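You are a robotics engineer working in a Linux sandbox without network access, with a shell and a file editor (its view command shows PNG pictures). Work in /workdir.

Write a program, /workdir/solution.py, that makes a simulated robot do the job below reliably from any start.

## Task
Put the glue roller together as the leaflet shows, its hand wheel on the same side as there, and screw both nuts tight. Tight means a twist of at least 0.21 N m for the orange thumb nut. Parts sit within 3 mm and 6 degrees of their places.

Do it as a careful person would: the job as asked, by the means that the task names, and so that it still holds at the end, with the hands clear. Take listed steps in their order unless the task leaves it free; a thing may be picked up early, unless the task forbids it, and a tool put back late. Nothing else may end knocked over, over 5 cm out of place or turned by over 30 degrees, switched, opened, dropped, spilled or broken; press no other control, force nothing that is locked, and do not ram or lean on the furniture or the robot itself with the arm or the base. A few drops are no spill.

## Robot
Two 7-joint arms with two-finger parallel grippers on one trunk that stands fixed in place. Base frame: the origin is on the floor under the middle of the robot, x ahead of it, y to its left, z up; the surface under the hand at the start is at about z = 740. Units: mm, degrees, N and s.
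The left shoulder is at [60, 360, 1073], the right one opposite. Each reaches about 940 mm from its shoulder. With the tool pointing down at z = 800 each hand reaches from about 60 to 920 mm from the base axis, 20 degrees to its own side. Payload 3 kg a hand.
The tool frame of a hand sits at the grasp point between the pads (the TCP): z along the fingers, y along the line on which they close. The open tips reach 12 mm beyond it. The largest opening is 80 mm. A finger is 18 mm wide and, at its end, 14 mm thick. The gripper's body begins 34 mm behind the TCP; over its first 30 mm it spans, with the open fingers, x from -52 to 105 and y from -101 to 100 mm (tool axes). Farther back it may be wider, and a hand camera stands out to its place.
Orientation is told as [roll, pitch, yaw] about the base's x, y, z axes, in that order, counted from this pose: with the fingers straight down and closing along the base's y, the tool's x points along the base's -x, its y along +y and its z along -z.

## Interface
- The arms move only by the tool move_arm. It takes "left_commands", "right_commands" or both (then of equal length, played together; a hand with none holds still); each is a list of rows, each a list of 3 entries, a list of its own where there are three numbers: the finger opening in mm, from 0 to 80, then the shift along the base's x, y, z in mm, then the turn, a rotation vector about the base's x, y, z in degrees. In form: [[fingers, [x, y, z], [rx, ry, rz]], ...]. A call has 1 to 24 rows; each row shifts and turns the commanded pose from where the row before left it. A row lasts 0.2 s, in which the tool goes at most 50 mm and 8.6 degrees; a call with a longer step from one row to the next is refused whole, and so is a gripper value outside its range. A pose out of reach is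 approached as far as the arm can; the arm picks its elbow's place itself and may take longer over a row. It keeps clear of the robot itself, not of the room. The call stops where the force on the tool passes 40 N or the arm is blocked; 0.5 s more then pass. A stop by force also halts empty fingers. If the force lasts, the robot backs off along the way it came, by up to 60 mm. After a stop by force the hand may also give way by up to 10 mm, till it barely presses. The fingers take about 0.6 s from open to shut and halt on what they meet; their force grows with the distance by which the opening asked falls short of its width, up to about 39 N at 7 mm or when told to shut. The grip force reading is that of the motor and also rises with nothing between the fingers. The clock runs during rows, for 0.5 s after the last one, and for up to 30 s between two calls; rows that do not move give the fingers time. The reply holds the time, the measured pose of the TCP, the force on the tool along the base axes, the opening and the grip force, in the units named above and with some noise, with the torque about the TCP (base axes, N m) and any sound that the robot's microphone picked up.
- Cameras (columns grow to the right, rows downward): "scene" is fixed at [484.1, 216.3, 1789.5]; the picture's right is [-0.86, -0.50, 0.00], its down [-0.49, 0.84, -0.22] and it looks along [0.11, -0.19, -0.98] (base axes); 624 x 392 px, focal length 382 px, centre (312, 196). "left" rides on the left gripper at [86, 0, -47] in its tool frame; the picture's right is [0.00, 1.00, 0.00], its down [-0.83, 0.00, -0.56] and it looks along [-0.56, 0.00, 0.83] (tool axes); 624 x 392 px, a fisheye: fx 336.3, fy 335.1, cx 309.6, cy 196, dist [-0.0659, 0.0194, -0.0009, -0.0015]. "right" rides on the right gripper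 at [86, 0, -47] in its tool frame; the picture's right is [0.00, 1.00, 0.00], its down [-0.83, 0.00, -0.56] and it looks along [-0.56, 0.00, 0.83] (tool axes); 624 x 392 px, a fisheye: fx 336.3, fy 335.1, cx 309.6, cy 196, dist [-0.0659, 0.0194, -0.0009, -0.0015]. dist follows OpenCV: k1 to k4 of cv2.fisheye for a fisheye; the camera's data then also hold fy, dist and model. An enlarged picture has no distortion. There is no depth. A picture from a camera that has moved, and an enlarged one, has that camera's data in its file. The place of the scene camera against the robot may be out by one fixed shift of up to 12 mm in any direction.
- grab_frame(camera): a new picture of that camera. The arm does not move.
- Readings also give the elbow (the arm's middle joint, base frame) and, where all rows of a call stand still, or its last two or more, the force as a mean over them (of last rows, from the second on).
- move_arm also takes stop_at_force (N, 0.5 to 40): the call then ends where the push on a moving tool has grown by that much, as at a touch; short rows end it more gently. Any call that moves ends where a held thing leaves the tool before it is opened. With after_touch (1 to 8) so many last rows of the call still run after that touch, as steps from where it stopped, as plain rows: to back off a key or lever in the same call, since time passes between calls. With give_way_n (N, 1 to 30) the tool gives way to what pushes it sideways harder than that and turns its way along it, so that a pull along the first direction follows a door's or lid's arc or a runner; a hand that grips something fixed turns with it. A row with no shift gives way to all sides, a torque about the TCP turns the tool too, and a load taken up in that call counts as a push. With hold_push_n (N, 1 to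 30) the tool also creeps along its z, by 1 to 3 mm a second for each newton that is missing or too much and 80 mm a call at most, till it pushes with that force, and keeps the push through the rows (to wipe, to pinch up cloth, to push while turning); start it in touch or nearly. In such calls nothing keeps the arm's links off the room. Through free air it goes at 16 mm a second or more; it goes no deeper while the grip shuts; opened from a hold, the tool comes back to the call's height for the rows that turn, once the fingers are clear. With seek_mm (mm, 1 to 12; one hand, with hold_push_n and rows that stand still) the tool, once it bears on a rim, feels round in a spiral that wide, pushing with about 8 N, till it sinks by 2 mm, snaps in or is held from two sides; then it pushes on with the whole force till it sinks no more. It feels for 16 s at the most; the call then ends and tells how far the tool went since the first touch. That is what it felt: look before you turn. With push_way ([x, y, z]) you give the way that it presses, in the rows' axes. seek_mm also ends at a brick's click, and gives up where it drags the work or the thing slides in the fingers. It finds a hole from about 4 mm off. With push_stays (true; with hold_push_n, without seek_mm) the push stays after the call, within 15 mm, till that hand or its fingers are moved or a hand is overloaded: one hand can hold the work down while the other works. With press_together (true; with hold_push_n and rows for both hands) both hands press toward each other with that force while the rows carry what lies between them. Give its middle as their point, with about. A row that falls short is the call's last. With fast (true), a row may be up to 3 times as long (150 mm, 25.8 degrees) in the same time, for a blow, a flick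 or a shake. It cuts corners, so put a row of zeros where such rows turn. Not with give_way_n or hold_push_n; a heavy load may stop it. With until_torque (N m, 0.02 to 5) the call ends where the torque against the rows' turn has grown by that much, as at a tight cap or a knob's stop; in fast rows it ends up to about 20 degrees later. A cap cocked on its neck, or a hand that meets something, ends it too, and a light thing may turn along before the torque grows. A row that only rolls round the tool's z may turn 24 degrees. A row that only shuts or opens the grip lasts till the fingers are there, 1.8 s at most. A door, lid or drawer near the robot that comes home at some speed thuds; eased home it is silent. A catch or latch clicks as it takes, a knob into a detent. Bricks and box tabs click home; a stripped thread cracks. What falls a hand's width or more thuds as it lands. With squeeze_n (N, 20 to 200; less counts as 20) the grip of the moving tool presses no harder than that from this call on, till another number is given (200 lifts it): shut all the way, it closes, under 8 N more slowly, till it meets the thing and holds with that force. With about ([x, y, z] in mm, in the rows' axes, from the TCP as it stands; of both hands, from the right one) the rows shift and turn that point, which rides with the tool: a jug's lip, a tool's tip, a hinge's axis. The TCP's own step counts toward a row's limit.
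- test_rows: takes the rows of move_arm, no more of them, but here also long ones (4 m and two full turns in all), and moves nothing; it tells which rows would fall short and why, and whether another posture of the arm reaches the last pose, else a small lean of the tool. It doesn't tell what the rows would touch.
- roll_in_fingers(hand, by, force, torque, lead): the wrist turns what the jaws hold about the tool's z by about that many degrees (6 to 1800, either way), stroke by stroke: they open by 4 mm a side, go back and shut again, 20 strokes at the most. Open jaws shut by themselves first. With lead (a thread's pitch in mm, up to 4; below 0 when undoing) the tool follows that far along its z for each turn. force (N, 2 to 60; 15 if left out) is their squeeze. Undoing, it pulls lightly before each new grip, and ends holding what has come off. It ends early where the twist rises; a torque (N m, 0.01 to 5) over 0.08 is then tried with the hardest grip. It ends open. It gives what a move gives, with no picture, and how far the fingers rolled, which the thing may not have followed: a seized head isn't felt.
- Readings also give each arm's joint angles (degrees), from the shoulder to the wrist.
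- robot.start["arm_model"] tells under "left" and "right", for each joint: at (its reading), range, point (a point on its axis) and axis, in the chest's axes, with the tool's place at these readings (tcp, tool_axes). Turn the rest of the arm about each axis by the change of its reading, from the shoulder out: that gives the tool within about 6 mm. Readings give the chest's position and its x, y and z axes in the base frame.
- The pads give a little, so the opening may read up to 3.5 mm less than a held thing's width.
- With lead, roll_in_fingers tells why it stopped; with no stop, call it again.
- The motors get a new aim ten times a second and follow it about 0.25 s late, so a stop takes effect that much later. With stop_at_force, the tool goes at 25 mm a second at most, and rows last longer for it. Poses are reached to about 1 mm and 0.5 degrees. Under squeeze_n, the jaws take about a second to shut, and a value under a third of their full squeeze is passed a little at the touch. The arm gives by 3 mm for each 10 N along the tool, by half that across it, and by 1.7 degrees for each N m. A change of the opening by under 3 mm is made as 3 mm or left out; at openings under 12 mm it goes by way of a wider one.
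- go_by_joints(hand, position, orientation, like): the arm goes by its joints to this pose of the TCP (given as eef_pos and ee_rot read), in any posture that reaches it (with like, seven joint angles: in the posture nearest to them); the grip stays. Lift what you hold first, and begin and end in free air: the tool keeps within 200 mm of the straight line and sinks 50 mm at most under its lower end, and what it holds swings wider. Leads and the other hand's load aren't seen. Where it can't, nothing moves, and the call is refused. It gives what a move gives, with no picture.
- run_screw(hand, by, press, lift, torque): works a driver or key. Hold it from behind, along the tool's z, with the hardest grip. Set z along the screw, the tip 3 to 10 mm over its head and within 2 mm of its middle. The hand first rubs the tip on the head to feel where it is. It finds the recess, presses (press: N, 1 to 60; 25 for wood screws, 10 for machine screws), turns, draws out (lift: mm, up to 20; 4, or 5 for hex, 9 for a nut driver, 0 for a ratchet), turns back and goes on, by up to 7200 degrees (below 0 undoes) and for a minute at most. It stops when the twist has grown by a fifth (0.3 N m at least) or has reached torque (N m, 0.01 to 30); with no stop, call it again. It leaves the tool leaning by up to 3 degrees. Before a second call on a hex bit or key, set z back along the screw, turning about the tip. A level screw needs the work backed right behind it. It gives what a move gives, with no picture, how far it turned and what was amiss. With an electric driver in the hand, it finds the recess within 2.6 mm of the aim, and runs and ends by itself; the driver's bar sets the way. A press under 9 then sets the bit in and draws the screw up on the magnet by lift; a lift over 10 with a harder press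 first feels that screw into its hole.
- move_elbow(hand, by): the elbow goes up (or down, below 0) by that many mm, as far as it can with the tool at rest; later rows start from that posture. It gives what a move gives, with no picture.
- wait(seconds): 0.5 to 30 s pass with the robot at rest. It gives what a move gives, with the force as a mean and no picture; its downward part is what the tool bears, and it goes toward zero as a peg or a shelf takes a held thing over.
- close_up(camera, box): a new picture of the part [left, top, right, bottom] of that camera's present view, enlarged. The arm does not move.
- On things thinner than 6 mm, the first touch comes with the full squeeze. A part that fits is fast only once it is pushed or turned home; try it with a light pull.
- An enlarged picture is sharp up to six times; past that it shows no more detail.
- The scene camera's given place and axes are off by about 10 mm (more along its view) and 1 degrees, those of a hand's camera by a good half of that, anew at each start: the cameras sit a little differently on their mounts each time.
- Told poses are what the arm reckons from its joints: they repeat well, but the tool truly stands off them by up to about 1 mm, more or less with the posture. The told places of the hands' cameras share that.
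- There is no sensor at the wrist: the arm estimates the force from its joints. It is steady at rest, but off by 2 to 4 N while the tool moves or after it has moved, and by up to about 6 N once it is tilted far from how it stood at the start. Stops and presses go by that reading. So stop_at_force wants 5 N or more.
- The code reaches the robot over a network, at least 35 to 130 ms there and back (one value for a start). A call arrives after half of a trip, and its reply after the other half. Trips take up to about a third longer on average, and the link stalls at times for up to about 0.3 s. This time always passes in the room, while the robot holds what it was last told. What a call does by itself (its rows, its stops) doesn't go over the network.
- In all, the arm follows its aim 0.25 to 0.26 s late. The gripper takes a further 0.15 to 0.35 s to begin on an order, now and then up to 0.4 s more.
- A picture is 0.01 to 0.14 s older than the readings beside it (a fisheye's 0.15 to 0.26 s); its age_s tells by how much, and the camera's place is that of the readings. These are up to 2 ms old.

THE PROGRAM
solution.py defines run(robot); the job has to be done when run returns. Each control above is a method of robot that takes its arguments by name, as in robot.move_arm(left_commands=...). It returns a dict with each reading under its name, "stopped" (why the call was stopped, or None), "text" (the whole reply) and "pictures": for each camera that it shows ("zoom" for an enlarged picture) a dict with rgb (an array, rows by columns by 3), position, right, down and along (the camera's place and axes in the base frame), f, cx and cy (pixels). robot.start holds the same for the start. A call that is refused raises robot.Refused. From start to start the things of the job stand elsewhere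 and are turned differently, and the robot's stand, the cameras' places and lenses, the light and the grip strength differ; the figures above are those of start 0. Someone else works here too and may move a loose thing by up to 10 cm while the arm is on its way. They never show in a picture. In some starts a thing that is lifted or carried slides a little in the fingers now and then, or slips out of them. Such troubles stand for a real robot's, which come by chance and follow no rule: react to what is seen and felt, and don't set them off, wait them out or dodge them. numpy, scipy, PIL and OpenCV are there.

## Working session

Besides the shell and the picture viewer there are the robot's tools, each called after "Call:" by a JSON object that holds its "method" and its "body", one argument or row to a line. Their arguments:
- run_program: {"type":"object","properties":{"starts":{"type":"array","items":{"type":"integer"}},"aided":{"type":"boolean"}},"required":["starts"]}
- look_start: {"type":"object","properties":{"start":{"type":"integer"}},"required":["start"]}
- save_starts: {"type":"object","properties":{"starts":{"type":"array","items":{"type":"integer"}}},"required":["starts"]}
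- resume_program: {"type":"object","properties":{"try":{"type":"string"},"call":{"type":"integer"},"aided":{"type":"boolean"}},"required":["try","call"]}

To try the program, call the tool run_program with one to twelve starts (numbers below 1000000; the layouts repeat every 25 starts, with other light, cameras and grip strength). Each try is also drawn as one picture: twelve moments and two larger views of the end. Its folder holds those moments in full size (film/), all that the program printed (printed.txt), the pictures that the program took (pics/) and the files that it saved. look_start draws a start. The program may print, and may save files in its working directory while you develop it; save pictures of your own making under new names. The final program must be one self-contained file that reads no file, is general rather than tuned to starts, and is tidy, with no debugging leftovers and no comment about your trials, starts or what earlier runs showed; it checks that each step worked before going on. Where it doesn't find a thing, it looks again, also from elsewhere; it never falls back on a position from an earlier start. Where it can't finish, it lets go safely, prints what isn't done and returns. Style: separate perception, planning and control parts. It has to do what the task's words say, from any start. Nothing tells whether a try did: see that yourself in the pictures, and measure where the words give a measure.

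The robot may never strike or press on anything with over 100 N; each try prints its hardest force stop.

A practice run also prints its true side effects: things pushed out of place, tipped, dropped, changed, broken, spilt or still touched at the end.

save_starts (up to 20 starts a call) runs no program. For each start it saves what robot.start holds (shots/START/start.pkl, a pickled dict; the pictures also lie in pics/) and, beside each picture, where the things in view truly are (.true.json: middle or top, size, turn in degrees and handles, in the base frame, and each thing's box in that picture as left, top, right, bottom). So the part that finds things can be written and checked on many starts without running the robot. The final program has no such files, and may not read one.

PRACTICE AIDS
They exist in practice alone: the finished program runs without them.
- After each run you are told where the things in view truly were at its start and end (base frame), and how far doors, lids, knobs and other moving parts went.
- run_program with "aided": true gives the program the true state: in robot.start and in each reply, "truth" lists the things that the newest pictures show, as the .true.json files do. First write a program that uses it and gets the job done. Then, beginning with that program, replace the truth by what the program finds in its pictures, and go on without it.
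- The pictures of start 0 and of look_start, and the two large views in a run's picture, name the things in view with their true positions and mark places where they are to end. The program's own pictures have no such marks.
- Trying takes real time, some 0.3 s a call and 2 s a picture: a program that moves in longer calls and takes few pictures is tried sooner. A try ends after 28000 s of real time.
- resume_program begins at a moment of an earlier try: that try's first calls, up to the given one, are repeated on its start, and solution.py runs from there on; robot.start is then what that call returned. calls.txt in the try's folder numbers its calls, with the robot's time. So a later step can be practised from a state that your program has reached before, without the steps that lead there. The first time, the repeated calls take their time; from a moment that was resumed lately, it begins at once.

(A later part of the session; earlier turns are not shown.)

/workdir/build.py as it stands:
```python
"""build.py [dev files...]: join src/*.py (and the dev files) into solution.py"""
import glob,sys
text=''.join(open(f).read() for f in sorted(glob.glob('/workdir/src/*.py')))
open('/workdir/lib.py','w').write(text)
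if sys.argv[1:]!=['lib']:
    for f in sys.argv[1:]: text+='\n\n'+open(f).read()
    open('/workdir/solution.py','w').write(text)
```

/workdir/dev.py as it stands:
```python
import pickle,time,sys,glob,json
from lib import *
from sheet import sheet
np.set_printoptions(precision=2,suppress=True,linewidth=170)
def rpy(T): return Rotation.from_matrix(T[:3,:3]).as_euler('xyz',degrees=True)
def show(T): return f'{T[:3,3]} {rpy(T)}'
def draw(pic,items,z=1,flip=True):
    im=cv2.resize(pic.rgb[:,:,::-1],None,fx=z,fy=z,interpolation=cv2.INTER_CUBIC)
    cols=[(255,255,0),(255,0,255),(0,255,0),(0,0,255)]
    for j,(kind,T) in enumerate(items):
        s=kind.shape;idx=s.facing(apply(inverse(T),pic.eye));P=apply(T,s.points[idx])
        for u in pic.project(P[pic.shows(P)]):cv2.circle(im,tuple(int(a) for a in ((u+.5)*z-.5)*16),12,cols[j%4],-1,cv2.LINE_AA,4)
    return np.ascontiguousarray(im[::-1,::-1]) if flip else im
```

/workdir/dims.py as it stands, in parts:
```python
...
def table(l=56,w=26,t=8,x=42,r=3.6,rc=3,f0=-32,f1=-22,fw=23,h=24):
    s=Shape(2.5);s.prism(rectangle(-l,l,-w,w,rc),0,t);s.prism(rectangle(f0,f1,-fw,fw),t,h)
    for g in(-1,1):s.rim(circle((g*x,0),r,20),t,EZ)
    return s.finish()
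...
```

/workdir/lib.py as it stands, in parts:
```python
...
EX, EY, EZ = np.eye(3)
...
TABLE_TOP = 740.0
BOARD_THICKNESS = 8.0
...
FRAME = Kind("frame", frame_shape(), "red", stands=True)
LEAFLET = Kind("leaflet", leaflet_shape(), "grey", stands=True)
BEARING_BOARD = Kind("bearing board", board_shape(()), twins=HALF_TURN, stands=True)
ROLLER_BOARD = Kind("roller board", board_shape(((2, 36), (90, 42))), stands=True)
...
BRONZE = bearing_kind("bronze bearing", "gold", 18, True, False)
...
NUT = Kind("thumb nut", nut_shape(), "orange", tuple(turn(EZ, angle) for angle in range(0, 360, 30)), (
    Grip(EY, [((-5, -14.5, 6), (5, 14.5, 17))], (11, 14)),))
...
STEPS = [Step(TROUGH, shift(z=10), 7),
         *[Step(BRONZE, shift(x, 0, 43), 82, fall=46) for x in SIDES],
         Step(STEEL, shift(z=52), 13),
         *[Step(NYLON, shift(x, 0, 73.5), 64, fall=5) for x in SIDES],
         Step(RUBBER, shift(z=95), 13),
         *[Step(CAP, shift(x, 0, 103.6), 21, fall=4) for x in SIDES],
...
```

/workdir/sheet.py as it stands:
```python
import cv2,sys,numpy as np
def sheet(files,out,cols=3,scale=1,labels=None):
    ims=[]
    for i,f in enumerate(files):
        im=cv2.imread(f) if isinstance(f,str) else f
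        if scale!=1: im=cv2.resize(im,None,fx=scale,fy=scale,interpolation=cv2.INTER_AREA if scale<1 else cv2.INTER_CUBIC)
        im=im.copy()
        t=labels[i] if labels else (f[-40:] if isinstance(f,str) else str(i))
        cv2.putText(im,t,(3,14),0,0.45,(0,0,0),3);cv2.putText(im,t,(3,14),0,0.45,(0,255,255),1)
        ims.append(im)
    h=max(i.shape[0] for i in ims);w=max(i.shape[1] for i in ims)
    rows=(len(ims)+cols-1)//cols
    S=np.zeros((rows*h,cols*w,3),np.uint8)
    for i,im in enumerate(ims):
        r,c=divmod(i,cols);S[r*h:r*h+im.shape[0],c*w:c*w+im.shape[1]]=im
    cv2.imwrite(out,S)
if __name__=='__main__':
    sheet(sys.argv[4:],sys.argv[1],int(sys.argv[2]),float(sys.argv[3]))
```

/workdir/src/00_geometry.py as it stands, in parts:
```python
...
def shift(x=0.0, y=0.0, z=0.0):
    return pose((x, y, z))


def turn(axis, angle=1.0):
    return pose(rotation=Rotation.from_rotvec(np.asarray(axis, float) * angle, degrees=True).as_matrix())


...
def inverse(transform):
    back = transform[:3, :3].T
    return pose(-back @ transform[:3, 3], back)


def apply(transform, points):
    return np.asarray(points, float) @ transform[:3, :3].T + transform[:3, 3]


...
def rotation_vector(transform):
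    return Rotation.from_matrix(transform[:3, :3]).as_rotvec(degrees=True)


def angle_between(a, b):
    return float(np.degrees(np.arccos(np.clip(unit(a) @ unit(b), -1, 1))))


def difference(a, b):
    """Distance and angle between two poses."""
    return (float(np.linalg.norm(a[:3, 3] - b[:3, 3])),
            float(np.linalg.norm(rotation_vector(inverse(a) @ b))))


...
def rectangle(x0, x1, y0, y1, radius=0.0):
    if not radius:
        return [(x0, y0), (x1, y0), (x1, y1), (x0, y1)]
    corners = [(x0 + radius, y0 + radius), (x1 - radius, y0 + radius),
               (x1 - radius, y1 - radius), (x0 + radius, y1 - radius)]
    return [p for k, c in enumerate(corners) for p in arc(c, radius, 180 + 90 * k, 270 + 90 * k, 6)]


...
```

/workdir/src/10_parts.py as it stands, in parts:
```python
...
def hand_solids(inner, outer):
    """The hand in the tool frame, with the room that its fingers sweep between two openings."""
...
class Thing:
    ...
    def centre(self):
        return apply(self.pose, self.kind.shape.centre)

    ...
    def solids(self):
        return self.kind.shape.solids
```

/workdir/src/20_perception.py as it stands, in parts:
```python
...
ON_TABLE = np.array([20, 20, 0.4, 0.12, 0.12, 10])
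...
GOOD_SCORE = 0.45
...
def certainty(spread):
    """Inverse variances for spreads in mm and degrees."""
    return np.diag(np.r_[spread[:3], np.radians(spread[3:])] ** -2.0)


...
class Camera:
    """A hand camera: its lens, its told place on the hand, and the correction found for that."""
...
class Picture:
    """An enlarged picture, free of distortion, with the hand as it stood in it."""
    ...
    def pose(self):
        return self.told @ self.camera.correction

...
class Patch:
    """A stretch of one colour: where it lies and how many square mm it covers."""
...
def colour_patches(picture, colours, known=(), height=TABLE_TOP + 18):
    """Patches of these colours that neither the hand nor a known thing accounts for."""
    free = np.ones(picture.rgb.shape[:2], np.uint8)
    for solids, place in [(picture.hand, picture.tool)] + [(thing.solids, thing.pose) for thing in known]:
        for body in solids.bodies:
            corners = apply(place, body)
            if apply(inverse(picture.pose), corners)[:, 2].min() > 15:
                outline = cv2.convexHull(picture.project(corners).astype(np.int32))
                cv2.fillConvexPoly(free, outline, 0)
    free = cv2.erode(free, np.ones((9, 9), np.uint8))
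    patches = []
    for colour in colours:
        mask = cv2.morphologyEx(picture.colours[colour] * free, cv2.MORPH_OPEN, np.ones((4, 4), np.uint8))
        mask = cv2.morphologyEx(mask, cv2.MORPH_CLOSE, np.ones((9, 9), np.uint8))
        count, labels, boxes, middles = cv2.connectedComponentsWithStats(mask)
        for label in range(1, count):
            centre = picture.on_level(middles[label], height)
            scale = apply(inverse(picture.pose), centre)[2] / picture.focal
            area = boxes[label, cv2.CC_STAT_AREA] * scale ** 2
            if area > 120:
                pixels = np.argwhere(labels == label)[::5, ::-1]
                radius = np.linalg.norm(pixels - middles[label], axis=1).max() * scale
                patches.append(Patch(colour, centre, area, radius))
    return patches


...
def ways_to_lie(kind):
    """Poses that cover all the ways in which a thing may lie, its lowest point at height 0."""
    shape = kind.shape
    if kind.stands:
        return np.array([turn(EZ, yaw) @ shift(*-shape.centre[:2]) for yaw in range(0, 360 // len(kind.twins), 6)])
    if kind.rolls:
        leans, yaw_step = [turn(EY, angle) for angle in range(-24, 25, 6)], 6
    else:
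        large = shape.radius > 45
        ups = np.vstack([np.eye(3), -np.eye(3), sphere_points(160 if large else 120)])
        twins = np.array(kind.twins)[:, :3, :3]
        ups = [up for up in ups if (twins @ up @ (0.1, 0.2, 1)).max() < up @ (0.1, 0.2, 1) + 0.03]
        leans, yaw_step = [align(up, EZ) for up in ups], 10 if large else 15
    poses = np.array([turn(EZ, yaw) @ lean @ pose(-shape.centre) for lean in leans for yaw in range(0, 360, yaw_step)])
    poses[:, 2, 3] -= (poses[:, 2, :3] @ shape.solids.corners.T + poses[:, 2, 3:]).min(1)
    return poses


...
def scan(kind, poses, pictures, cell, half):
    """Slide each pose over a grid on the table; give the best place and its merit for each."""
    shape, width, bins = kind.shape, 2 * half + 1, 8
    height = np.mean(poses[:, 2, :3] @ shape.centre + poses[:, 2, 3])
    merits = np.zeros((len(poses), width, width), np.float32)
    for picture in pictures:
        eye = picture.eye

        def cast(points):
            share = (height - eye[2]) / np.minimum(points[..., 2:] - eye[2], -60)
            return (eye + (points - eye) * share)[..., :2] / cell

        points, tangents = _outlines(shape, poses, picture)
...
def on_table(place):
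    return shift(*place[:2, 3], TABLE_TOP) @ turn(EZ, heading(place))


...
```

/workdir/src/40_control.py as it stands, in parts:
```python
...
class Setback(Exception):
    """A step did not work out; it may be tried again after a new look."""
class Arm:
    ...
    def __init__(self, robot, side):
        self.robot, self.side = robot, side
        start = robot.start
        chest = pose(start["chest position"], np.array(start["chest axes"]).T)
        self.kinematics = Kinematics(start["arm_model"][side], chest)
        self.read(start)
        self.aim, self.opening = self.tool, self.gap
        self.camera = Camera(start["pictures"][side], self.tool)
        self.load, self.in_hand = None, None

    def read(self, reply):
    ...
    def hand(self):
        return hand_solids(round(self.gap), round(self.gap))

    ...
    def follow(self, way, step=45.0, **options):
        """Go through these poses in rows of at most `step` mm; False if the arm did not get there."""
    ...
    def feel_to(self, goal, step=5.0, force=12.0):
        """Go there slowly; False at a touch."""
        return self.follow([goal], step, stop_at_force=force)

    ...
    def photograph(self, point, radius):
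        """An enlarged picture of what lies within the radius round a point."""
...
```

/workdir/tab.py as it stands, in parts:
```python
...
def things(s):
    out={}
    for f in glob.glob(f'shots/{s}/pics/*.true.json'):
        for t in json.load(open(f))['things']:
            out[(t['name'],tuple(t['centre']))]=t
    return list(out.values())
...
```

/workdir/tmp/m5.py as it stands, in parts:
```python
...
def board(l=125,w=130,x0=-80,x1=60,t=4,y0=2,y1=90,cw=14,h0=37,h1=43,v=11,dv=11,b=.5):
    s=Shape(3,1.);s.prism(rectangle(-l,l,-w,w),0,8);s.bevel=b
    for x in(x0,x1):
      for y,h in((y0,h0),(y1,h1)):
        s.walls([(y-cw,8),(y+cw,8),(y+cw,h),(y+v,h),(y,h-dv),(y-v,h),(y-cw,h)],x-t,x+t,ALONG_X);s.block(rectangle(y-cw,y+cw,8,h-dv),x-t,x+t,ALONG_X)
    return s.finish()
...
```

```bash
cd /workdir; ls runs/007_start5/pics | head -12; cat runs/007_start5/pics/*zoom.json | head -c 600; 
cat > src/50_survey.py <<'EOF'


# ======================================================================================
# The bench: what is known to be where, and the looks that keep that true
# ======================================================================================
WORK_AREA = np.array([(490.0, -570.0), (990.0, 570.0)])
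PARTS = [step.kind for step in STEPS]
BOARDS = (ROLLER_BOARD, BEARING_BOARD)
SURE_SCORE = 0.55


def grid(low, high, spacing):
    """Middles of cells of about that size that fill a rectangle."""
    size = np.asarray(high) - low
    counts = np.maximum(np.round(size / spacing), 1).astype(int)
    return [low + (np.array(cell) + 0.5) * size / counts for cell in np.ndindex(*counts)]


def could_be(patch, kind):
    """Whether a patch has the colour of that kind of part, and about its size."""
    colours = ("gold", "orange") if kind in (BRONZE, NUT) else (kind.colour,)
    sides = np.sort(kind.shape.solids.high - kind.shape.solids.low)
    return patch.colour in colours and 0.1 < patch.area / (sides[1] * sides[2]) < 3.5


class Bench:
    def __init__(self, robot):
        self.arms = [Arm(robot, "left"), Arm(robot, "right")]
        self.things = []
        self.survey_eyes = {}

    def all_of(self, *kinds):
        return [thing for thing in self.things if thing.kind in kinds]

    @property
    def frame(self):
        return self.all_of(FRAME)[0]

    def others(self, *left_out):
        held = [arm.load for arm in self.arms]
        return [thing for thing in self.things if thing not in left_out and thing not in held]

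    def nearest_arm(self, point):
        return min(self.arms, key=lambda arm: np.linalg.norm(point[:2] - arm.kinematics.shoulder[:2]))

    def missing(self):
        return [kind for kind in dict.fromkeys(PARTS) if len(self.all_of(kind)) < PARTS.count(kind)]

    def set_frame(self, place):
        self.frame.pose = on_table(place)
        for thing in self.things:
            if thing.step:
                thing.pose = self.frame.pose @ thing.step.seat

    def park(self, arm):
        x, y, _ = arm.kinematics.shoulder
        rest = shift(x + 390, y + 160 * np.sign(y), TABLE_TOP + 310) @ DOWN
        if difference(arm.aim, rest)[0] > 20:
            self._travel(arm, rest)

    def travel(self, arm, goal):
        """Bring the tool to the goal, with the other arm out of the way."""
        for other in self.arms:
            if other is not arm:
                self.park(other)
        self._travel(arm, goal)

    def _travel(self, arm, goal):
        way = plan_route(arm, Obstacles(self.others()), goal)
        if way is None:
            raise Setback("no free way leads there")
        if not arm.follow(way, 35.0) or (difference(arm.aim, goal)[0] > 0.01 and not arm.feel_to(goal)):
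            raise Setback(f"the {arm.side} arm was stopped on its way: {arm.stopped or 'out of reach'}")

    def go_and_see(self, arm, point, radius, distance, earlier=(), blockers=()):
        """Go where the camera sees round the point; False if there is no such place."""
        obstacles = Obstacles(self.others())
        tool = plan_view(arm, obstacles, Obstacles(blockers), point, 0.5 * radius, distance, earlier)
        if tool is None:
            tool = plan_view(arm, obstacles, Obstacles([]), point, 0.2 * radius, distance, earlier)
        if tool is not None:
            self.travel(arm, tool)
        return tool is not None

    def first_look(self):
        """Find the leaflet and the frame, with the hands high and near the trunk."""
        middle = np.r_[WORK_AREA.mean(0) + (60, 0), TABLE_TOP + 50]
        for stand in (None, (540, 130, 330), (500, 260, 300), (560, 60, 360)):
            for arm in self.arms:
                if stand:
                    side = np.sign(arm.kinematics.shoulder[1])
                    self.travel(arm, shift(stand[0], side * stand[1], TABLE_TOP + stand[2]) @ DOWN)
                picture = arm.photograph(middle, 290)
                reds = sorted(colour_patches(picture, ["red"]), key=lambda patch: -patch.area)[:2]
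                places = {FRAME: [seed for patch in reds for seed in grid(patch.centre[:2] - 72, patch.centre[:2] + 72, 48)],
                          LEAFLET: grid((840, -300), (1140, 300), 48)}
                for kind, seeds in places.items():
                    if seeds and not self.all_of(kind):
                        match = search(kind, seeds, [picture], 24)
                        if match.score > GOOD_SCORE and match.seen > 0.25:
                            self.things.append(Thing(kind, on_table(match.pose)))
                if len(self.all_of(FRAME, LEAFLET)) == 2:
                    return
        raise Setback("the frame or the leaflet is not to be seen")

    def measure_frame(self, arm, count):
        """Look at the frame from several sides, which also tells how the camera sits on the hand."""
        pictures, sightings, blockers = [], [], self.others(self.frame)
        for distance in ((330, 240) * count)[:count]:
            point = self.frame.centre - 15 * EZ
            if self.go_and_see(arm, point, 100, distance, [picture.eye for picture in pictures]):
                picture = arm.photograph(point, 135)
                match = search(FRAME, [point], [picture], 24, blockers=blockers)
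                if match.score > GOOD_SCORE:
                    pictures.append(picture)
                    sightings.append(match.pose)
        match = calibrate(pictures, sightings, blockers) if len(pictures) > 1 else None
        if match is None or match.score <= GOOD_SCORE:
            raise Setback("the frame is not where it was")
        self.set_frame(match.pose)

    def photograph_patch(self, arm, patch, waiting, count, distance, earlier=()):
        """Get that many pictures of a patch, and on the way of the waiting ones that show well."""
        tall = self.all_of(FRAME, LEAFLET) if patch.colour else []
        while len(patch.pictures) < count:
            eyes = list(earlier) + [picture.eye for picture in patch.pictures]
            if not self.go_and_see(arm, patch.centre, patch.radius, distance, eyes, tall):
                return
            eye = (arm.tool @ arm.camera.mount)[:3, 3]
            for other in [patch] + waiting:
                sight = eye - other.centre
                if other is patch or (
                        len(other.pictures) < count and np.linalg.norm(sight) < 1.35 * distance
                        and angle_between(sight, EZ) < 52
                        and all(angle_between(sight, picture.eye - other.centre) > 28 for picture in other.pictures)
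                        and in_sight(arm, arm.tool, other.centre, 0.7 * other.radius, Obstacles(tall))):
                    other.pictures.append(arm.photograph(other.centre, other.radius))

    def survey(self, low, high, arms=None):
        """Look over a rectangle of the table for the boards and the parts whose places are not known."""
        for arm in arms or self.arms:
            tiles = [Patch(None, np.r_[middle, TABLE_TOP + 10], 0, 165) for middle in grid(low, high, 270)
                     if self.nearest_arm(middle) is arm]
            for k, tile in enumerate(tiles):
                eyes = self.survey_eyes.setdefault(tuple(np.round(tile.centre / 100)), [])
                self.photograph_patch(arm, tile, [] if eyes else tiles[k + 1:], 1, 320, eyes)
                eyes += [picture.eye for picture in tile.pictures]
            pictures = [picture for tile in tiles for picture in tile.pictures]
            if pictures:
                self.find_furniture(arm, pictures)
                self.identify(arm, self.patches_in(pictures))

    def find_furniture(self, arm, pictures):
        leaflet = self.all_of(LEAFLET)[0]
        match = fit(LEAFLET, leaflet.pose, pictures, ON_TABLE, 5, self.others(leaflet))
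        if match.score > GOOD_SCORE:
            leaflet.pose = on_table(match.pose)
        if all(self.nearest_arm(board.centre) is not arm for board in self.all_of(*BOARDS)):
            seeds = [seed for seed in grid(WORK_AREA[0] + 90, WORK_AREA[1] - 90, 60) if self.nearest_arm(seed) is arm]
            matches = {kind: search(kind, seeds, pictures, 30) for kind in BOARDS if not self.all_of(kind)}
            kind = max(matches, key=lambda kind: matches[kind].score + 0.12 * (kind is ROLLER_BOARD), default=None)
            if kind and matches[kind].score > 0.35:
                self.things.append(Thing(kind, on_table(matches[kind].pose)))

    def patches_in(self, pictures):
        """The unexplained patches in the work area, each once, the likeliest first."""
        colours = sorted({kind.colour for kind in PARTS})
        found = [patch for picture in pictures for patch in colour_patches(picture, colours, self.others())]
        patches = []
        for patch in sorted(found, key=lambda patch: -patch.area):
            inside = (patch.centre[:2] > WORK_AREA[0]).all() and (patch.centre[:2] < WORK_AREA[1]).all()
            if inside and any(could_be(patch, kind) for kind in self.missing()) and not any(
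                    other.colour == patch.colour
                    and np.linalg.norm(other.centre - patch.centre) < max(20, 0.5 * other.radius) for other in patches):
                patches.append(patch)
        for patch in patches:
            patch.radius = 1.1 * patch.radius + 28
        return patches

    def explained(self, patch):
        return any(thing.solids.distance(apply(inverse(thing.pose), patch.centre[None]))[0] < 10
                   or np.linalg.norm(thing.centre - patch.centre) < 18
                   for thing in self.all_of(*PARTS) if thing in self.others())

    def identify(self, arm, patches):
        """Look closely at each patch from two sides, and note the missing part that it turns out to be."""
        while True:
            patches = [patch for patch in patches if not self.explained(patch)
                       and any(could_be(patch, kind) for kind in self.missing())]
            if not patches:
                return
            patch = patches.pop(0)
            self.photograph_patch(arm, patch, patches, 2, 290)
            if len(patch.pictures) < 2:
                continue
            matches = {}
            for kind in self.missing():
                if could_be(patch, kind):
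                    levels = (0, 7, 14) if kind.rolls else (0, BOARD_THICKNESS)
                    matches[kind] = search(kind, [patch.centre], patch.pictures, 14 + 0.2 * kind.shape.radius,
                                           levels, self.others())
            kind = max(matches, key=lambda kind: matches[kind].score)
            match = matches[kind]
            if match.score > SURE_SCORE and match.seen > 0.3:
                self.things.append(Thing(kind, match.pose))
EOF
python3 - <<'EOF'
p='/workdir/src/20_perception.py'
s=open(p).read()
s=s.replace('''    for solids, place in [(picture.hand, picture.tool)] + [(thing.solids, thing.pose) for thing in known]:
        for body in solids.bodies:
            corners = apply(place, body)
            if apply(inverse(picture.pose), corners)[:, 2].min() > 15:
''','''    for solids, place in [(picture.hand, picture.tool)] + [(thing.solids, thing.pose) for thing in known]:
        for body in solids.bodies:
            corners = apply(place, body)
            is_floor = np.ptp(body[:, 0]) > 150 and np.ptp(body[:, 2]) < 12
            if not is_floor and apply(inverse(picture.pose), corners)[:, 2].min() > 15:
''')
open(p,'w').write(s)
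EOF
cat > hooks.py <<'EOF'
# ---- development hooks (never in the final file)
import pickle as _pickle, time as _time, sys as _sys, traceback as _tb
np.set_printoptions(precision=2, suppress=True, linewidth=200)
_LOG = dict(pictures=[], events=[], truth={})
_T0 = _time.time()
_STATE = dict(calls=0, time=0.0)
def _show(T): return f'{T[:3,3]} {Rotation.from_matrix(T[:3,:3]).as_euler("xyz",degrees=True)}'
def _say(*a): print(f'[{_STATE["calls"]} {_STATE["time"]:.0f}s r{_time.time()-_T0:.0f}]', *a, flush=True)
class _Spy:
    def __init__(s, robot):
        s._r = robot; s.start = robot.start; s.Refused = robot.Refused; s._note(robot.start)
    def _note(s, r):
        for t in r.get('truth', []) or []:
            _LOG['truth'][(t['name'], tuple(t['centre']))] = (_STATE['calls'], t)
    def __getattr__(s, n):
        f = getattr(s._r, n)
        def g(**k):
            r = f(**k); _STATE['calls'] += 1; _STATE['time'] = r.get('time', _STATE['time']); s._note(r)
            if r.get('stopped'): _say('STOPPED', r['stopped'])
            for l in r['text'].split('\n'):
                if ': ' not in l[:26] and n != 'close_up' or 'sound' in l or 'reach' in l: _say('   TEXT', l[:400])
            return r
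        return g
_photograph = Arm.photograph
def _photo(self, point, radius):
    p = _photograph(self, point, radius); p.number = len(_LOG['pictures'])
    _LOG['pictures'].append(dict(call=_STATE['calls'], side=self.side, told=p.told, tool=p.tool, gap=self.gap, focal=p.focal, middle=p.middle,
        point=np.array(point), radius=radius, correction=self.camera.correction.copy(), certainty=self.camera.certainty.copy(), aim=self.aim, read=self.tool, mount=self.camera.mount))
    return p
Arm.photograph = _photo
_fit, _search, _calibrate = fit, search, calibrate
_DEPTH = [0]
def _record(what, kind, m, pictures, **k):
    _LOG['events'].append(dict(what=what, kind=kind.name, pose=m.pose.copy(), score=m.score, seen=m.seen, tint=m.tint, pictures=[p.number for p in pictures], **k))
    _say(f'  {what} {kind.name} p{[p.number for p in pictures]} {m.score:.2f} seen {m.seen:.2f} tint {m.tint:.2f} {_show(m.pose)}', k.get('note', ''))
def fit(kind, start, pictures, *a, **k):
    m = _fit(kind, start, pictures, *a, **k)
    if not _DEPTH[0]:
        d = inverse(start) @ m.pose
        _record('fit', kind, m, pictures, start=start.copy(), note=f'moved {d[:3,3]} {rotation_vector(d)}')
    return m
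def search(kind, seeds, pictures, *a, **k):
    _DEPTH[0] += 1
    try: m = _search(kind, seeds, pictures, *a, **k)
    finally: _DEPTH[0] -= 1
    _record('search', kind, m, pictures, seeds=np.array(seeds))
    return m
def calibrate(pictures, *a):
    m = _calibrate(pictures, *a); c = pictures[0].camera; sd = np.sqrt(np.diag(np.linalg.inv(c.certainty)))
    _say('calibrated', c.correction[:3, 3], rotation_vector(c.correction), 'sd', sd[:3], np.degrees(sd[3:]))
    return m
_patches_in = Bench.patches_in
def _pi(self, pictures):
    r = _patches_in(self, pictures)
    _LOG['events'].append(dict(what='patches', pictures=[p.number for p in pictures], things=[(t.kind.name, t.pose.copy()) for t in self.others()]))
    _say('patches', ' | '.join(f'{p.colour} {p.centre[0]:.0f},{p.centre[1]:.0f} a{p.area:.0f}' for p in r))
    return r
Bench.patches_in = _pi
def _dump(bench):
    _LOG['things'] = [(t.kind.name, t.pose, STEPS.index(t.step) if t.step else None) for t in bench.things]
    _LOG['cameras'] = {a.side: (a.camera.correction, a.camera.certainty, a.camera.mount) for a in bench.arms}
    _pickle.dump(_LOG, open('log.pkl', 'wb'))
EOF
cat > ex_survey.py <<'EOF'
def run(robot):
    bench = Bench(_Spy(robot))
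    try:
        bench.first_look()
        for arm in bench.arms:
            bench.measure_frame(arm, 5)
            bench.survey(*WORK_AREA, [arm])
        if bench.missing():
            _say('second pass', [k.name for k in bench.missing()])
            bench.survey(*WORK_AREA, bench.arms[::-1])
    except Exception:
        _tb.print_exc(file=_sys.stdout)
    _dump(bench)
    print('.' * 2000)
    _say('missing', [k.name for k in bench.missing()], len(bench.things), 'pictures', len(_LOG['pictures']))
EOF
python3 build.py hooks.py ex_survey.py; ./py -c "import solution"
```

```text
000_left.json
000_left.png
000_right.json
000_right.png
000_scene.json
000_scene.png
005_zoom.json
005_zoom.png
006_zoom.json
006_zoom.png
008_zoom.json
008_zoom.png
{"position": [620.2, 181.8, 1019.5], "right": [1.0, 0.0016, 0.0023], "down": [-0.0023, 0.0029, 1.0], "along": [0.0015, -1.0, 0.0029], "f": 726.3, "cx": 317.8, "cy": 288.2, "age_s": 0.187}{"position": [620.2, 181.8, 1019.5], "right": [1.0, 0.0016, 0.0023], "down": [-0.0023, 0.0028, 1.0], "along": [0.0016, -1.0, 0.0028], "f": 2327.8, "cx": 326.9, "cy": 501.1, "age_s": 0.187}{"position": [620.2, 181.7, 1019.5], "right": [1.0, 0.0016, 0.0023], "down": [-0.0023, 0.0028, 1.0], "along": [0.0015, -1.0, 0.0028], "f": 726.3, "cx": 317.8, "cy": 288.2, "age_s": 0.19}{"position": [620.2, 181.7, 1019.5], "r
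```

Call:
{"method": "run_program", "body": {
  "starts": [5],
  "aided": true
}}

```text
start 5: the program ran to its end; ended at 2 s after 3 calls; force stops 0; side effects: none; picture: runs/009_start5/film.png
truly, at the start (base frame, mm): glue roller frame middle [740.0, -16.0, 804.0], turned -114.0 degrees; glue trough middle [552.0, 198.0, 761.0], turned -107.0 degrees; steel glue roller middle [862.0, 283.0, 769.0], turned 6.0 degrees; rubber pressure roller middle [702.0, 264.0, 772.0], turned -89.0 degrees; bronze bottom bearing middle [738.0, -218.0, 757.0], turned -162.0 degrees; tall nylon bearing middle [845.0, -179.0, 753.0], turned 2.0 degrees; blue cap bearing middle [781.0, -323.0, 757.0], turned -90.0 degrees; bridge bar middle [698.0, -322.0, 752.0], turned -90.0 degrees; bronze bottom bearing middle [750.0, -385.0, 757.0], turned 10.0 degrees; tall nylon bearing middle [781.0, -261.0, 769.0], turned -90.0 degrees; blue cap bearing middle [681.0, -366.0, 757.0], turned 165.0 degrees; bridge bar middle [850.0, -309.0, 744.0], turned 0.0 degrees; feed table middle [618.0, -263.0, 760.0], turned 2.0 degrees; orange thumb nut middle [623.0, -341.0, 756.0], turned 89.0 degrees; orange thumb nut middle [575.0, -422.0, 753.0], turned 150.0 degrees; roller board middle [700.0, 254.0, 761.0], turned -89.0 degrees
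truly, at the end (base frame, mm): glue roller frame middle [740.0, -16.0, 804.0], turned -114.0 degrees; glue trough middle [552.0, 198.0, 761.0], turned -107.0 degrees; steel glue roller middle [862.0, 283.0, 769.0], turned 6.0 degrees; rubber pressure roller middle [702.0, 264.0, 772.0], turned -89.0 degrees; bronze bottom bearing middle [738.0, -218.0, 757.0], turned -162.0 degrees; tall nylon bearing middle [845.0, -179.0, 753.0], turned 2.0 degrees; blue cap bearing middle [781.0, -323.0, 757.0], turned -90.0 degrees; bridge bar middle [698.0, -322.0, 752.0], turned -90.0 degrees; bronze bottom bearing middle [750.0, -385.0, 757.0], turned 10.0 degrees; tall nylon bearing middle [781.0, -261.0, 769.0], turned -90.0 degrees; blue cap bearing middle [681.0, -366.0, 757.0], turned 165.0 degrees; bridge bar middle [850.0, -309.0, 744.0], turned 0.0 degrees; feed table middle [618.0, -263.0, 760.0], turned 2.0 degrees; orange thumb nut middle [623.0, -341.0, 756.0], turned 89.0 degrees; orange thumb nut middle [575.0, -422.0, 753.0], turned 150.0 degrees; roller board middle [700.0, 254.0, 761.0], turned -89.0 degrees
solution.py", line 1211, in follow
    if not self._send(rows[first:first + 24], **options):
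           ~~~~~~~~~~^^^^^^^^^^^^^^^^^^^^^^^^^^^^^^^^^^^
  File "solution.py", line 1199, in _send
    raise Setback(f"a move was refused: {refusal}") from refusal
<run_path>.Setback: a move was refused: 80.1 is not a number from 0 to 80
................................................................................................................................................................................................................................................................................................................................................................................................................................................................................................................................................................................................................................................................................................................................................................................................................................................................................................................................................................................................................................................................................................................................................................................................................................................................................................................................................................................................................................................................................................................................................................................................................................................................................................................................................................................................................................................................................................................................................................................................................................................................................
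[2 0s r4] missing ['glue trough', 'bronze bearing', 'steel roller', 'nylon bearing', 'rubber roller', 'blue cap', 'bridge bar', 'thumb nut', 'feed table'] 1 pictures 2
```

```bash
cd /workdir; head -12 runs/009_start5/printed.txt | cut -c1-250; sed -i 's/self.aim, self.opening = self.tool, self.gap/self.aim, self.opening = self.tool, min(self.gap, FULL_OPENING)/' src/40_control.py
cat >> dev.py <<'EOF'
KINDS={k.name:k for k in (FRAME,LEAFLET,BEARING_BOARD,ROLLER_BOARD,*PARTS)}
class Run:
    def __init__(s,name):
        s.dir=sorted(glob.glob(f'/workdir/runs/{name}*'))[-1] if not str(name).startswith('/') else name
        s.log=pickle.load(open(s.dir+'/log.pkl','rb'));s.files=sorted(glob.glob(s.dir+'/pics/*_zoom.png'),key=lambda f:int(f.split('/')[-1].split('_')[0]))
        s.start=int(s.dir.split('start')[-1].split('_')[0]);s.events=s.log['events']
    def pic(s,n,final=False):
        m=s.log['pictures'][n];cam=Camera.__new__(Camera);cam.correction,cam.certainty,cam.mount=s.log['cameras'][m['side']] if final else (m['correction'],m['certainty'],m['mount'])
        T=m['told'];shot=dict(rgb=cv2.imread(s.files[n])[:,:,::-1].copy(),f=m['focal'],cx=m['middle'][0],cy=m['middle'][1],position=T[:3,3],right=T[:3,0],down=T[:3,1],along=T[:3,2])
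        p=Picture(shot,cam,hand_solids(round(m['gap']),round(m['gap'])));p.number=n;return p
    def things(s): return [Thing(KINDS[n],T,STEPS[k] if k is not None else None) for n,T,k in s.log['things']]
    def sheet(s,numbers,out='tmp/a.png',cols=4,scale=.7,marks=True):
        ims=[];labels=[]
        for n in numbers:
            ev=[e for e in s.events if n in e['pictures'] and 'kind' in e] if marks else []
            best={}
            for e in ev:
                if e['kind'] not in best or len(e['pictures'])<=2:best[e['kind']]=e
            ims.append(draw(s.pic(n),[(KINDS[e['kind']],e['pose']) for e in best.values()]));labels.append(f'{n} '+' '.join(f"{e['kind'][:6]} {e['score']:.2f}" for e in best.values()))
        sheet(ims,out,cols,scale,labels)
EOF
cat > sh.py <<'EOF'
from dev import *
a=sys.argv;ns=[int(x) for x in a[2].split(',')];Run(a[1]).sheet(ns,cols=min(4,len(ns)),scale=float(a[3]) if len(a)>3 else .7,marks=len(a)<5)
EOF
./py sh.py 009 0,1 1
```

```text
[1 0s r2]   search frame p[0] 0.74 seen 0.92 tint 0.83 [753.58 -21.08 732.73] [  -0.72    0.28 -113.89] 
[1 0s r2]   search leaflet p[0] 0.49 seen 0.21 tint 0.00 [1046.07  -76.13  740.72] [ -0.08   0.04 143.5 ] 
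[2 0s r3]   search leaflet p[1] 0.24 seen 0.39 tint 0.77 [1185.6   249.67  734.71] [ 0.12  0.27 62.67] 
Traceback (most recent call last):
  File "solution.py", line 1197, in _send
    self.read(self.robot.move_arm(**{f"{self.side}_commands": rows}, **options))
              ~~~~~~~~~~~~~~~~~~~^^^^^^^^^^^^^^^^^^^^^^^^^^^^^^^^^^^^^^^^^^^^^^
  File "solution.py", line 1461, in g
    r = f(**k); _STATE['calls'] += 1; _STATE['time'] = r.get('time', _STATE['time']); s._note(r)
```

View /workdir/tmp/a.png

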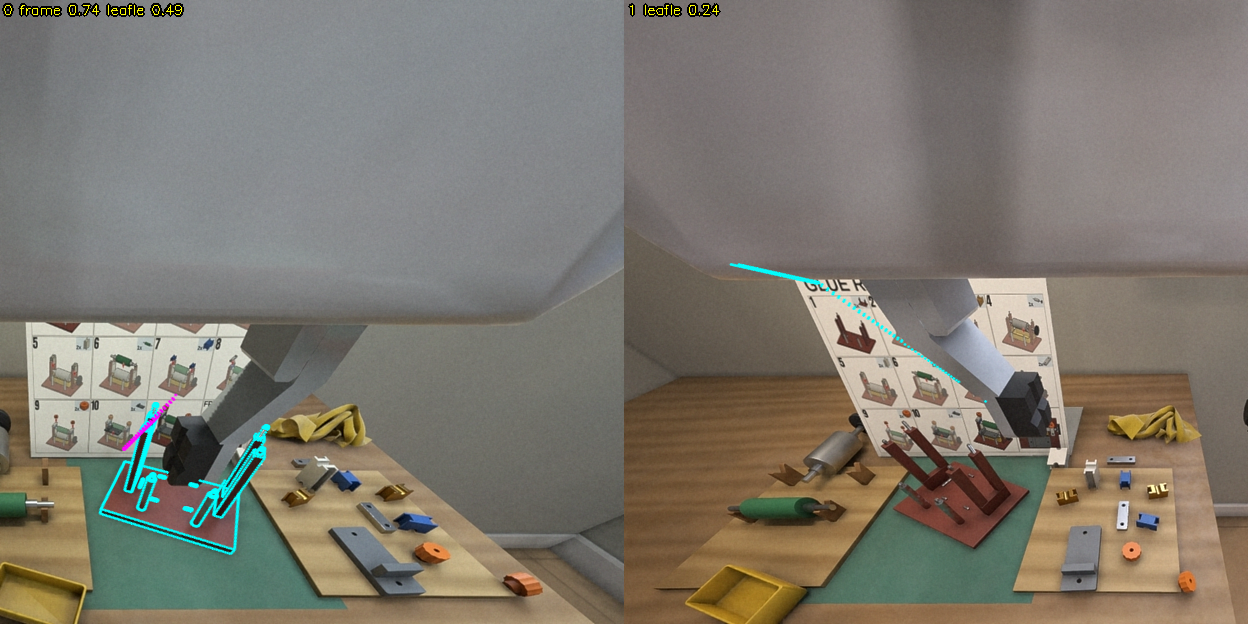

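```bash
cd /workdir; python3 - <<'EOF'
import re
p='src/50_survey.py'
s=open(p).read()
a=s.index('    def first_look');b=s.index('    def measure_frame')
s=s[:a]+'''    def first_look(self):
        """Find the leaflet and the frame, with the hand higher than anything on the table."""
        for (ahead, aside), arm in itertools.product(((560, 70), (500, 200), (620, 0)), self.arms):
            side = np.sign(arm.kinematics.shoulder[1])
            self.travel(arm, shift(ahead, side * aside, TABLE_TOP + 320) @ turn(EZ, -side * aside / 8)
                        @ turn(EY, -20) @ DOWN)
            picture = arm.photograph(np.array([830, 0, TABLE_TOP + 20]), 290)
            reds = sorted(colour_patches(picture, ["red"], height=TABLE_TOP + 30), key=lambda patch: -patch.area)
            places = {FRAME: [seed for red in reds[:2] for seed in grid(red.centre[:2] - 72, red.centre[:2] + 72, 48)],
                      LEAFLET: grid((800, -300), (1150, 300), 36)}
            for kind, seeds in places.items():
                if seeds and not self.all_of(kind):
                    match = search(kind, seeds, [picture], 24, blockers=self.things)
                    if match.score > GOOD_SCORE and match.seen > 0.3:
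                        self.things.append(Thing(kind, on_table(match.pose)))
            if len(self.all_of(FRAME, LEAFLET)) == 2:
                return
        raise Setback("the frame or the leaflet is not to be seen")

'''+s[b:]
open(p,'w').write(s)
p='src/20_perception.py'
s=open(p).read()
s=s.replace('''        return np.array([turn(EZ, yaw) @ shift(*-shape.centre[:2]) for yaw in range(0, 360 // len(kind.twins), 6)])
''','''        yaws = range(-134, -45, 4) if kind is LEAFLET else range(0, 360 // len(kind.twins), 6)
        return np.array([turn(EZ, yaw) @ shift(*-shape.centre[:2]) for yaw in yaws])
''')
s=s.replace('''    height = np.mean(poses[:, 2, :3] @ shape.centre + poses[:, 2, 3])
''','''    height = min(np.mean(poses[:, 2, :3] @ shape.centre + poses[:, 2, 3]), TABLE_TOP + 70)
''')
open(p,'w').write(s)
EOF
sed -i "s/print('.' \* 2000)/print(' ' * 2000)/" ex_survey.py; python3 build.py hooks.py ex_survey.py
```

```text
(no output)
```

Call:
{"method": "run_program", "body": {
  "starts": [5],
  "aided": true
}}

```text
start 5: the program ran to its end; ended at 241 s after 132 calls; force stops 0; side effects: none; picture: runs/010_start5/film.png
truly, at the start (base frame, mm): glue roller frame middle [740.0, -16.0, 804.0], turned -114.0 degrees; glue trough middle [552.0, 198.0, 761.0], turned -107.0 degrees; steel glue roller middle [862.0, 283.0, 769.0], turned 6.0 degrees; rubber pressure roller middle [702.0, 264.0, 772.0], turned -89.0 degrees; bronze bottom bearing middle [738.0, -218.0, 757.0], turned -162.0 degrees; tall nylon bearing middle [845.0, -179.0, 753.0], turned 2.0 degrees; blue cap bearing middle [781.0, -323.0, 757.0], turned -90.0 degrees; bridge bar middle [698.0, -322.0, 752.0], turned -90.0 degrees; bronze bottom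 bearing middle [750.0, -385.0, 757.0], turned 10.0 degrees; tall nylon bearing middle [781.0, -261.0, 769.0], turned -90.0 degrees; blue cap bearing middle [681.0, -366.0, 757.0], turned 165.0 degrees; bridge bar middle [850.0, -309.0, 744.0], turned 0.0 degrees; feed table middle [618.0, -263.0, 760.0], turned 2.0 degrees; orange thumb nut middle [623.0, -341.0, 756.0], turned 89.0 degrees; orange thumb nut middle [575.0, -422.0, 753.0], turned 150.0 degrees; roller board middle [700.0, 254.0, 761.0], turned -89.0 degrees
truly, at the end (base frame, mm): glue roller frame middle [740.0, -16.0, 804.0], turned -114.0 degrees; glue trough middle [552.0, 198.0, 761.0], turned -107.0 degrees; steel glue roller middle [862.0, 283.0, 769.0], turned 6.0 degrees; rubber pressure roller middle [702.0, 264.0, 772.0], turned -89.0 degrees; bronze bottom bearing middle [738.0, -218.0, 757.0], turned -162.0 degrees; tall nylon bearing middle [845.0, -179.0, 753.0], turned 2.0 degrees; blue cap bearing middle [781.0, -323.0, 757.0], turned -90.0 degrees; bridge bar middle [698.0, -322.0, 752.0], turned -90.0 degrees; bronze bottom bearing middle [750.0, -385.0, 757.0], turned 10.0 degrees; tall nylon bearing middle [781.0, -261.0, 769.0], turned -90.0 degrees; blue cap bearing middle [681.0, -366.0, 757.0], turned 165.0 degrees; bridge bar middle [850.0, -309.0, 744.0], turned 0.0 degrees; feed table middle [618.0, -263.0, 760.0], turned 2.0 degrees; orange thumb nut middle [623.0, -341.0, 756.0], turned 89.0 degrees; orange thumb nut middle [575.0, -422.0, 753.0], turned 150.0 degrees; roller board middle [700.0, 254.0, 761.0], turned -89.0 degrees
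truly, parts that move: base unit drawer slides from 0 (shut) to 445 (open) mm: 0 at the start, 0 to 0 on the way, 0 at the end
, 76, 77] 0.84 seen 0.10 tint 0.71 [867.5   11.53 740.5 ] [  0.21   0.28 -89.44] moved [ 0.65 -0.4   0.5 ] [0.21 0.28 0.51]
[128 234s r144] patches grey 871,283 a5986
[129 236s r145]    TEXT left joints allow a turn about the tool's z of: [240.0, -110.0]
[131 241s r148]    TEXT left joints allow a turn about the tool's z of: [100.0, -260.0]
[132 241s r149]   search steel roller p[78, 79] 0.57 seen 1.00 tint 0.85 [850.24 282.16 768.77] [0.   2.22 5.79] 
                                                                                                                                                                                                                                                                                                                                                                                                                                                                                                                                                                                                                                                                                                                                                                                                                                                                                                                                                                                                                                                                                                                                                                                                                                                                                                                                                                                                                                                                                                                                                                                                                                                                                                                                                                                                                                                                                       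                                                                                                                                                                                         
[132 241s r149] missing [] 18 pictures 80
```

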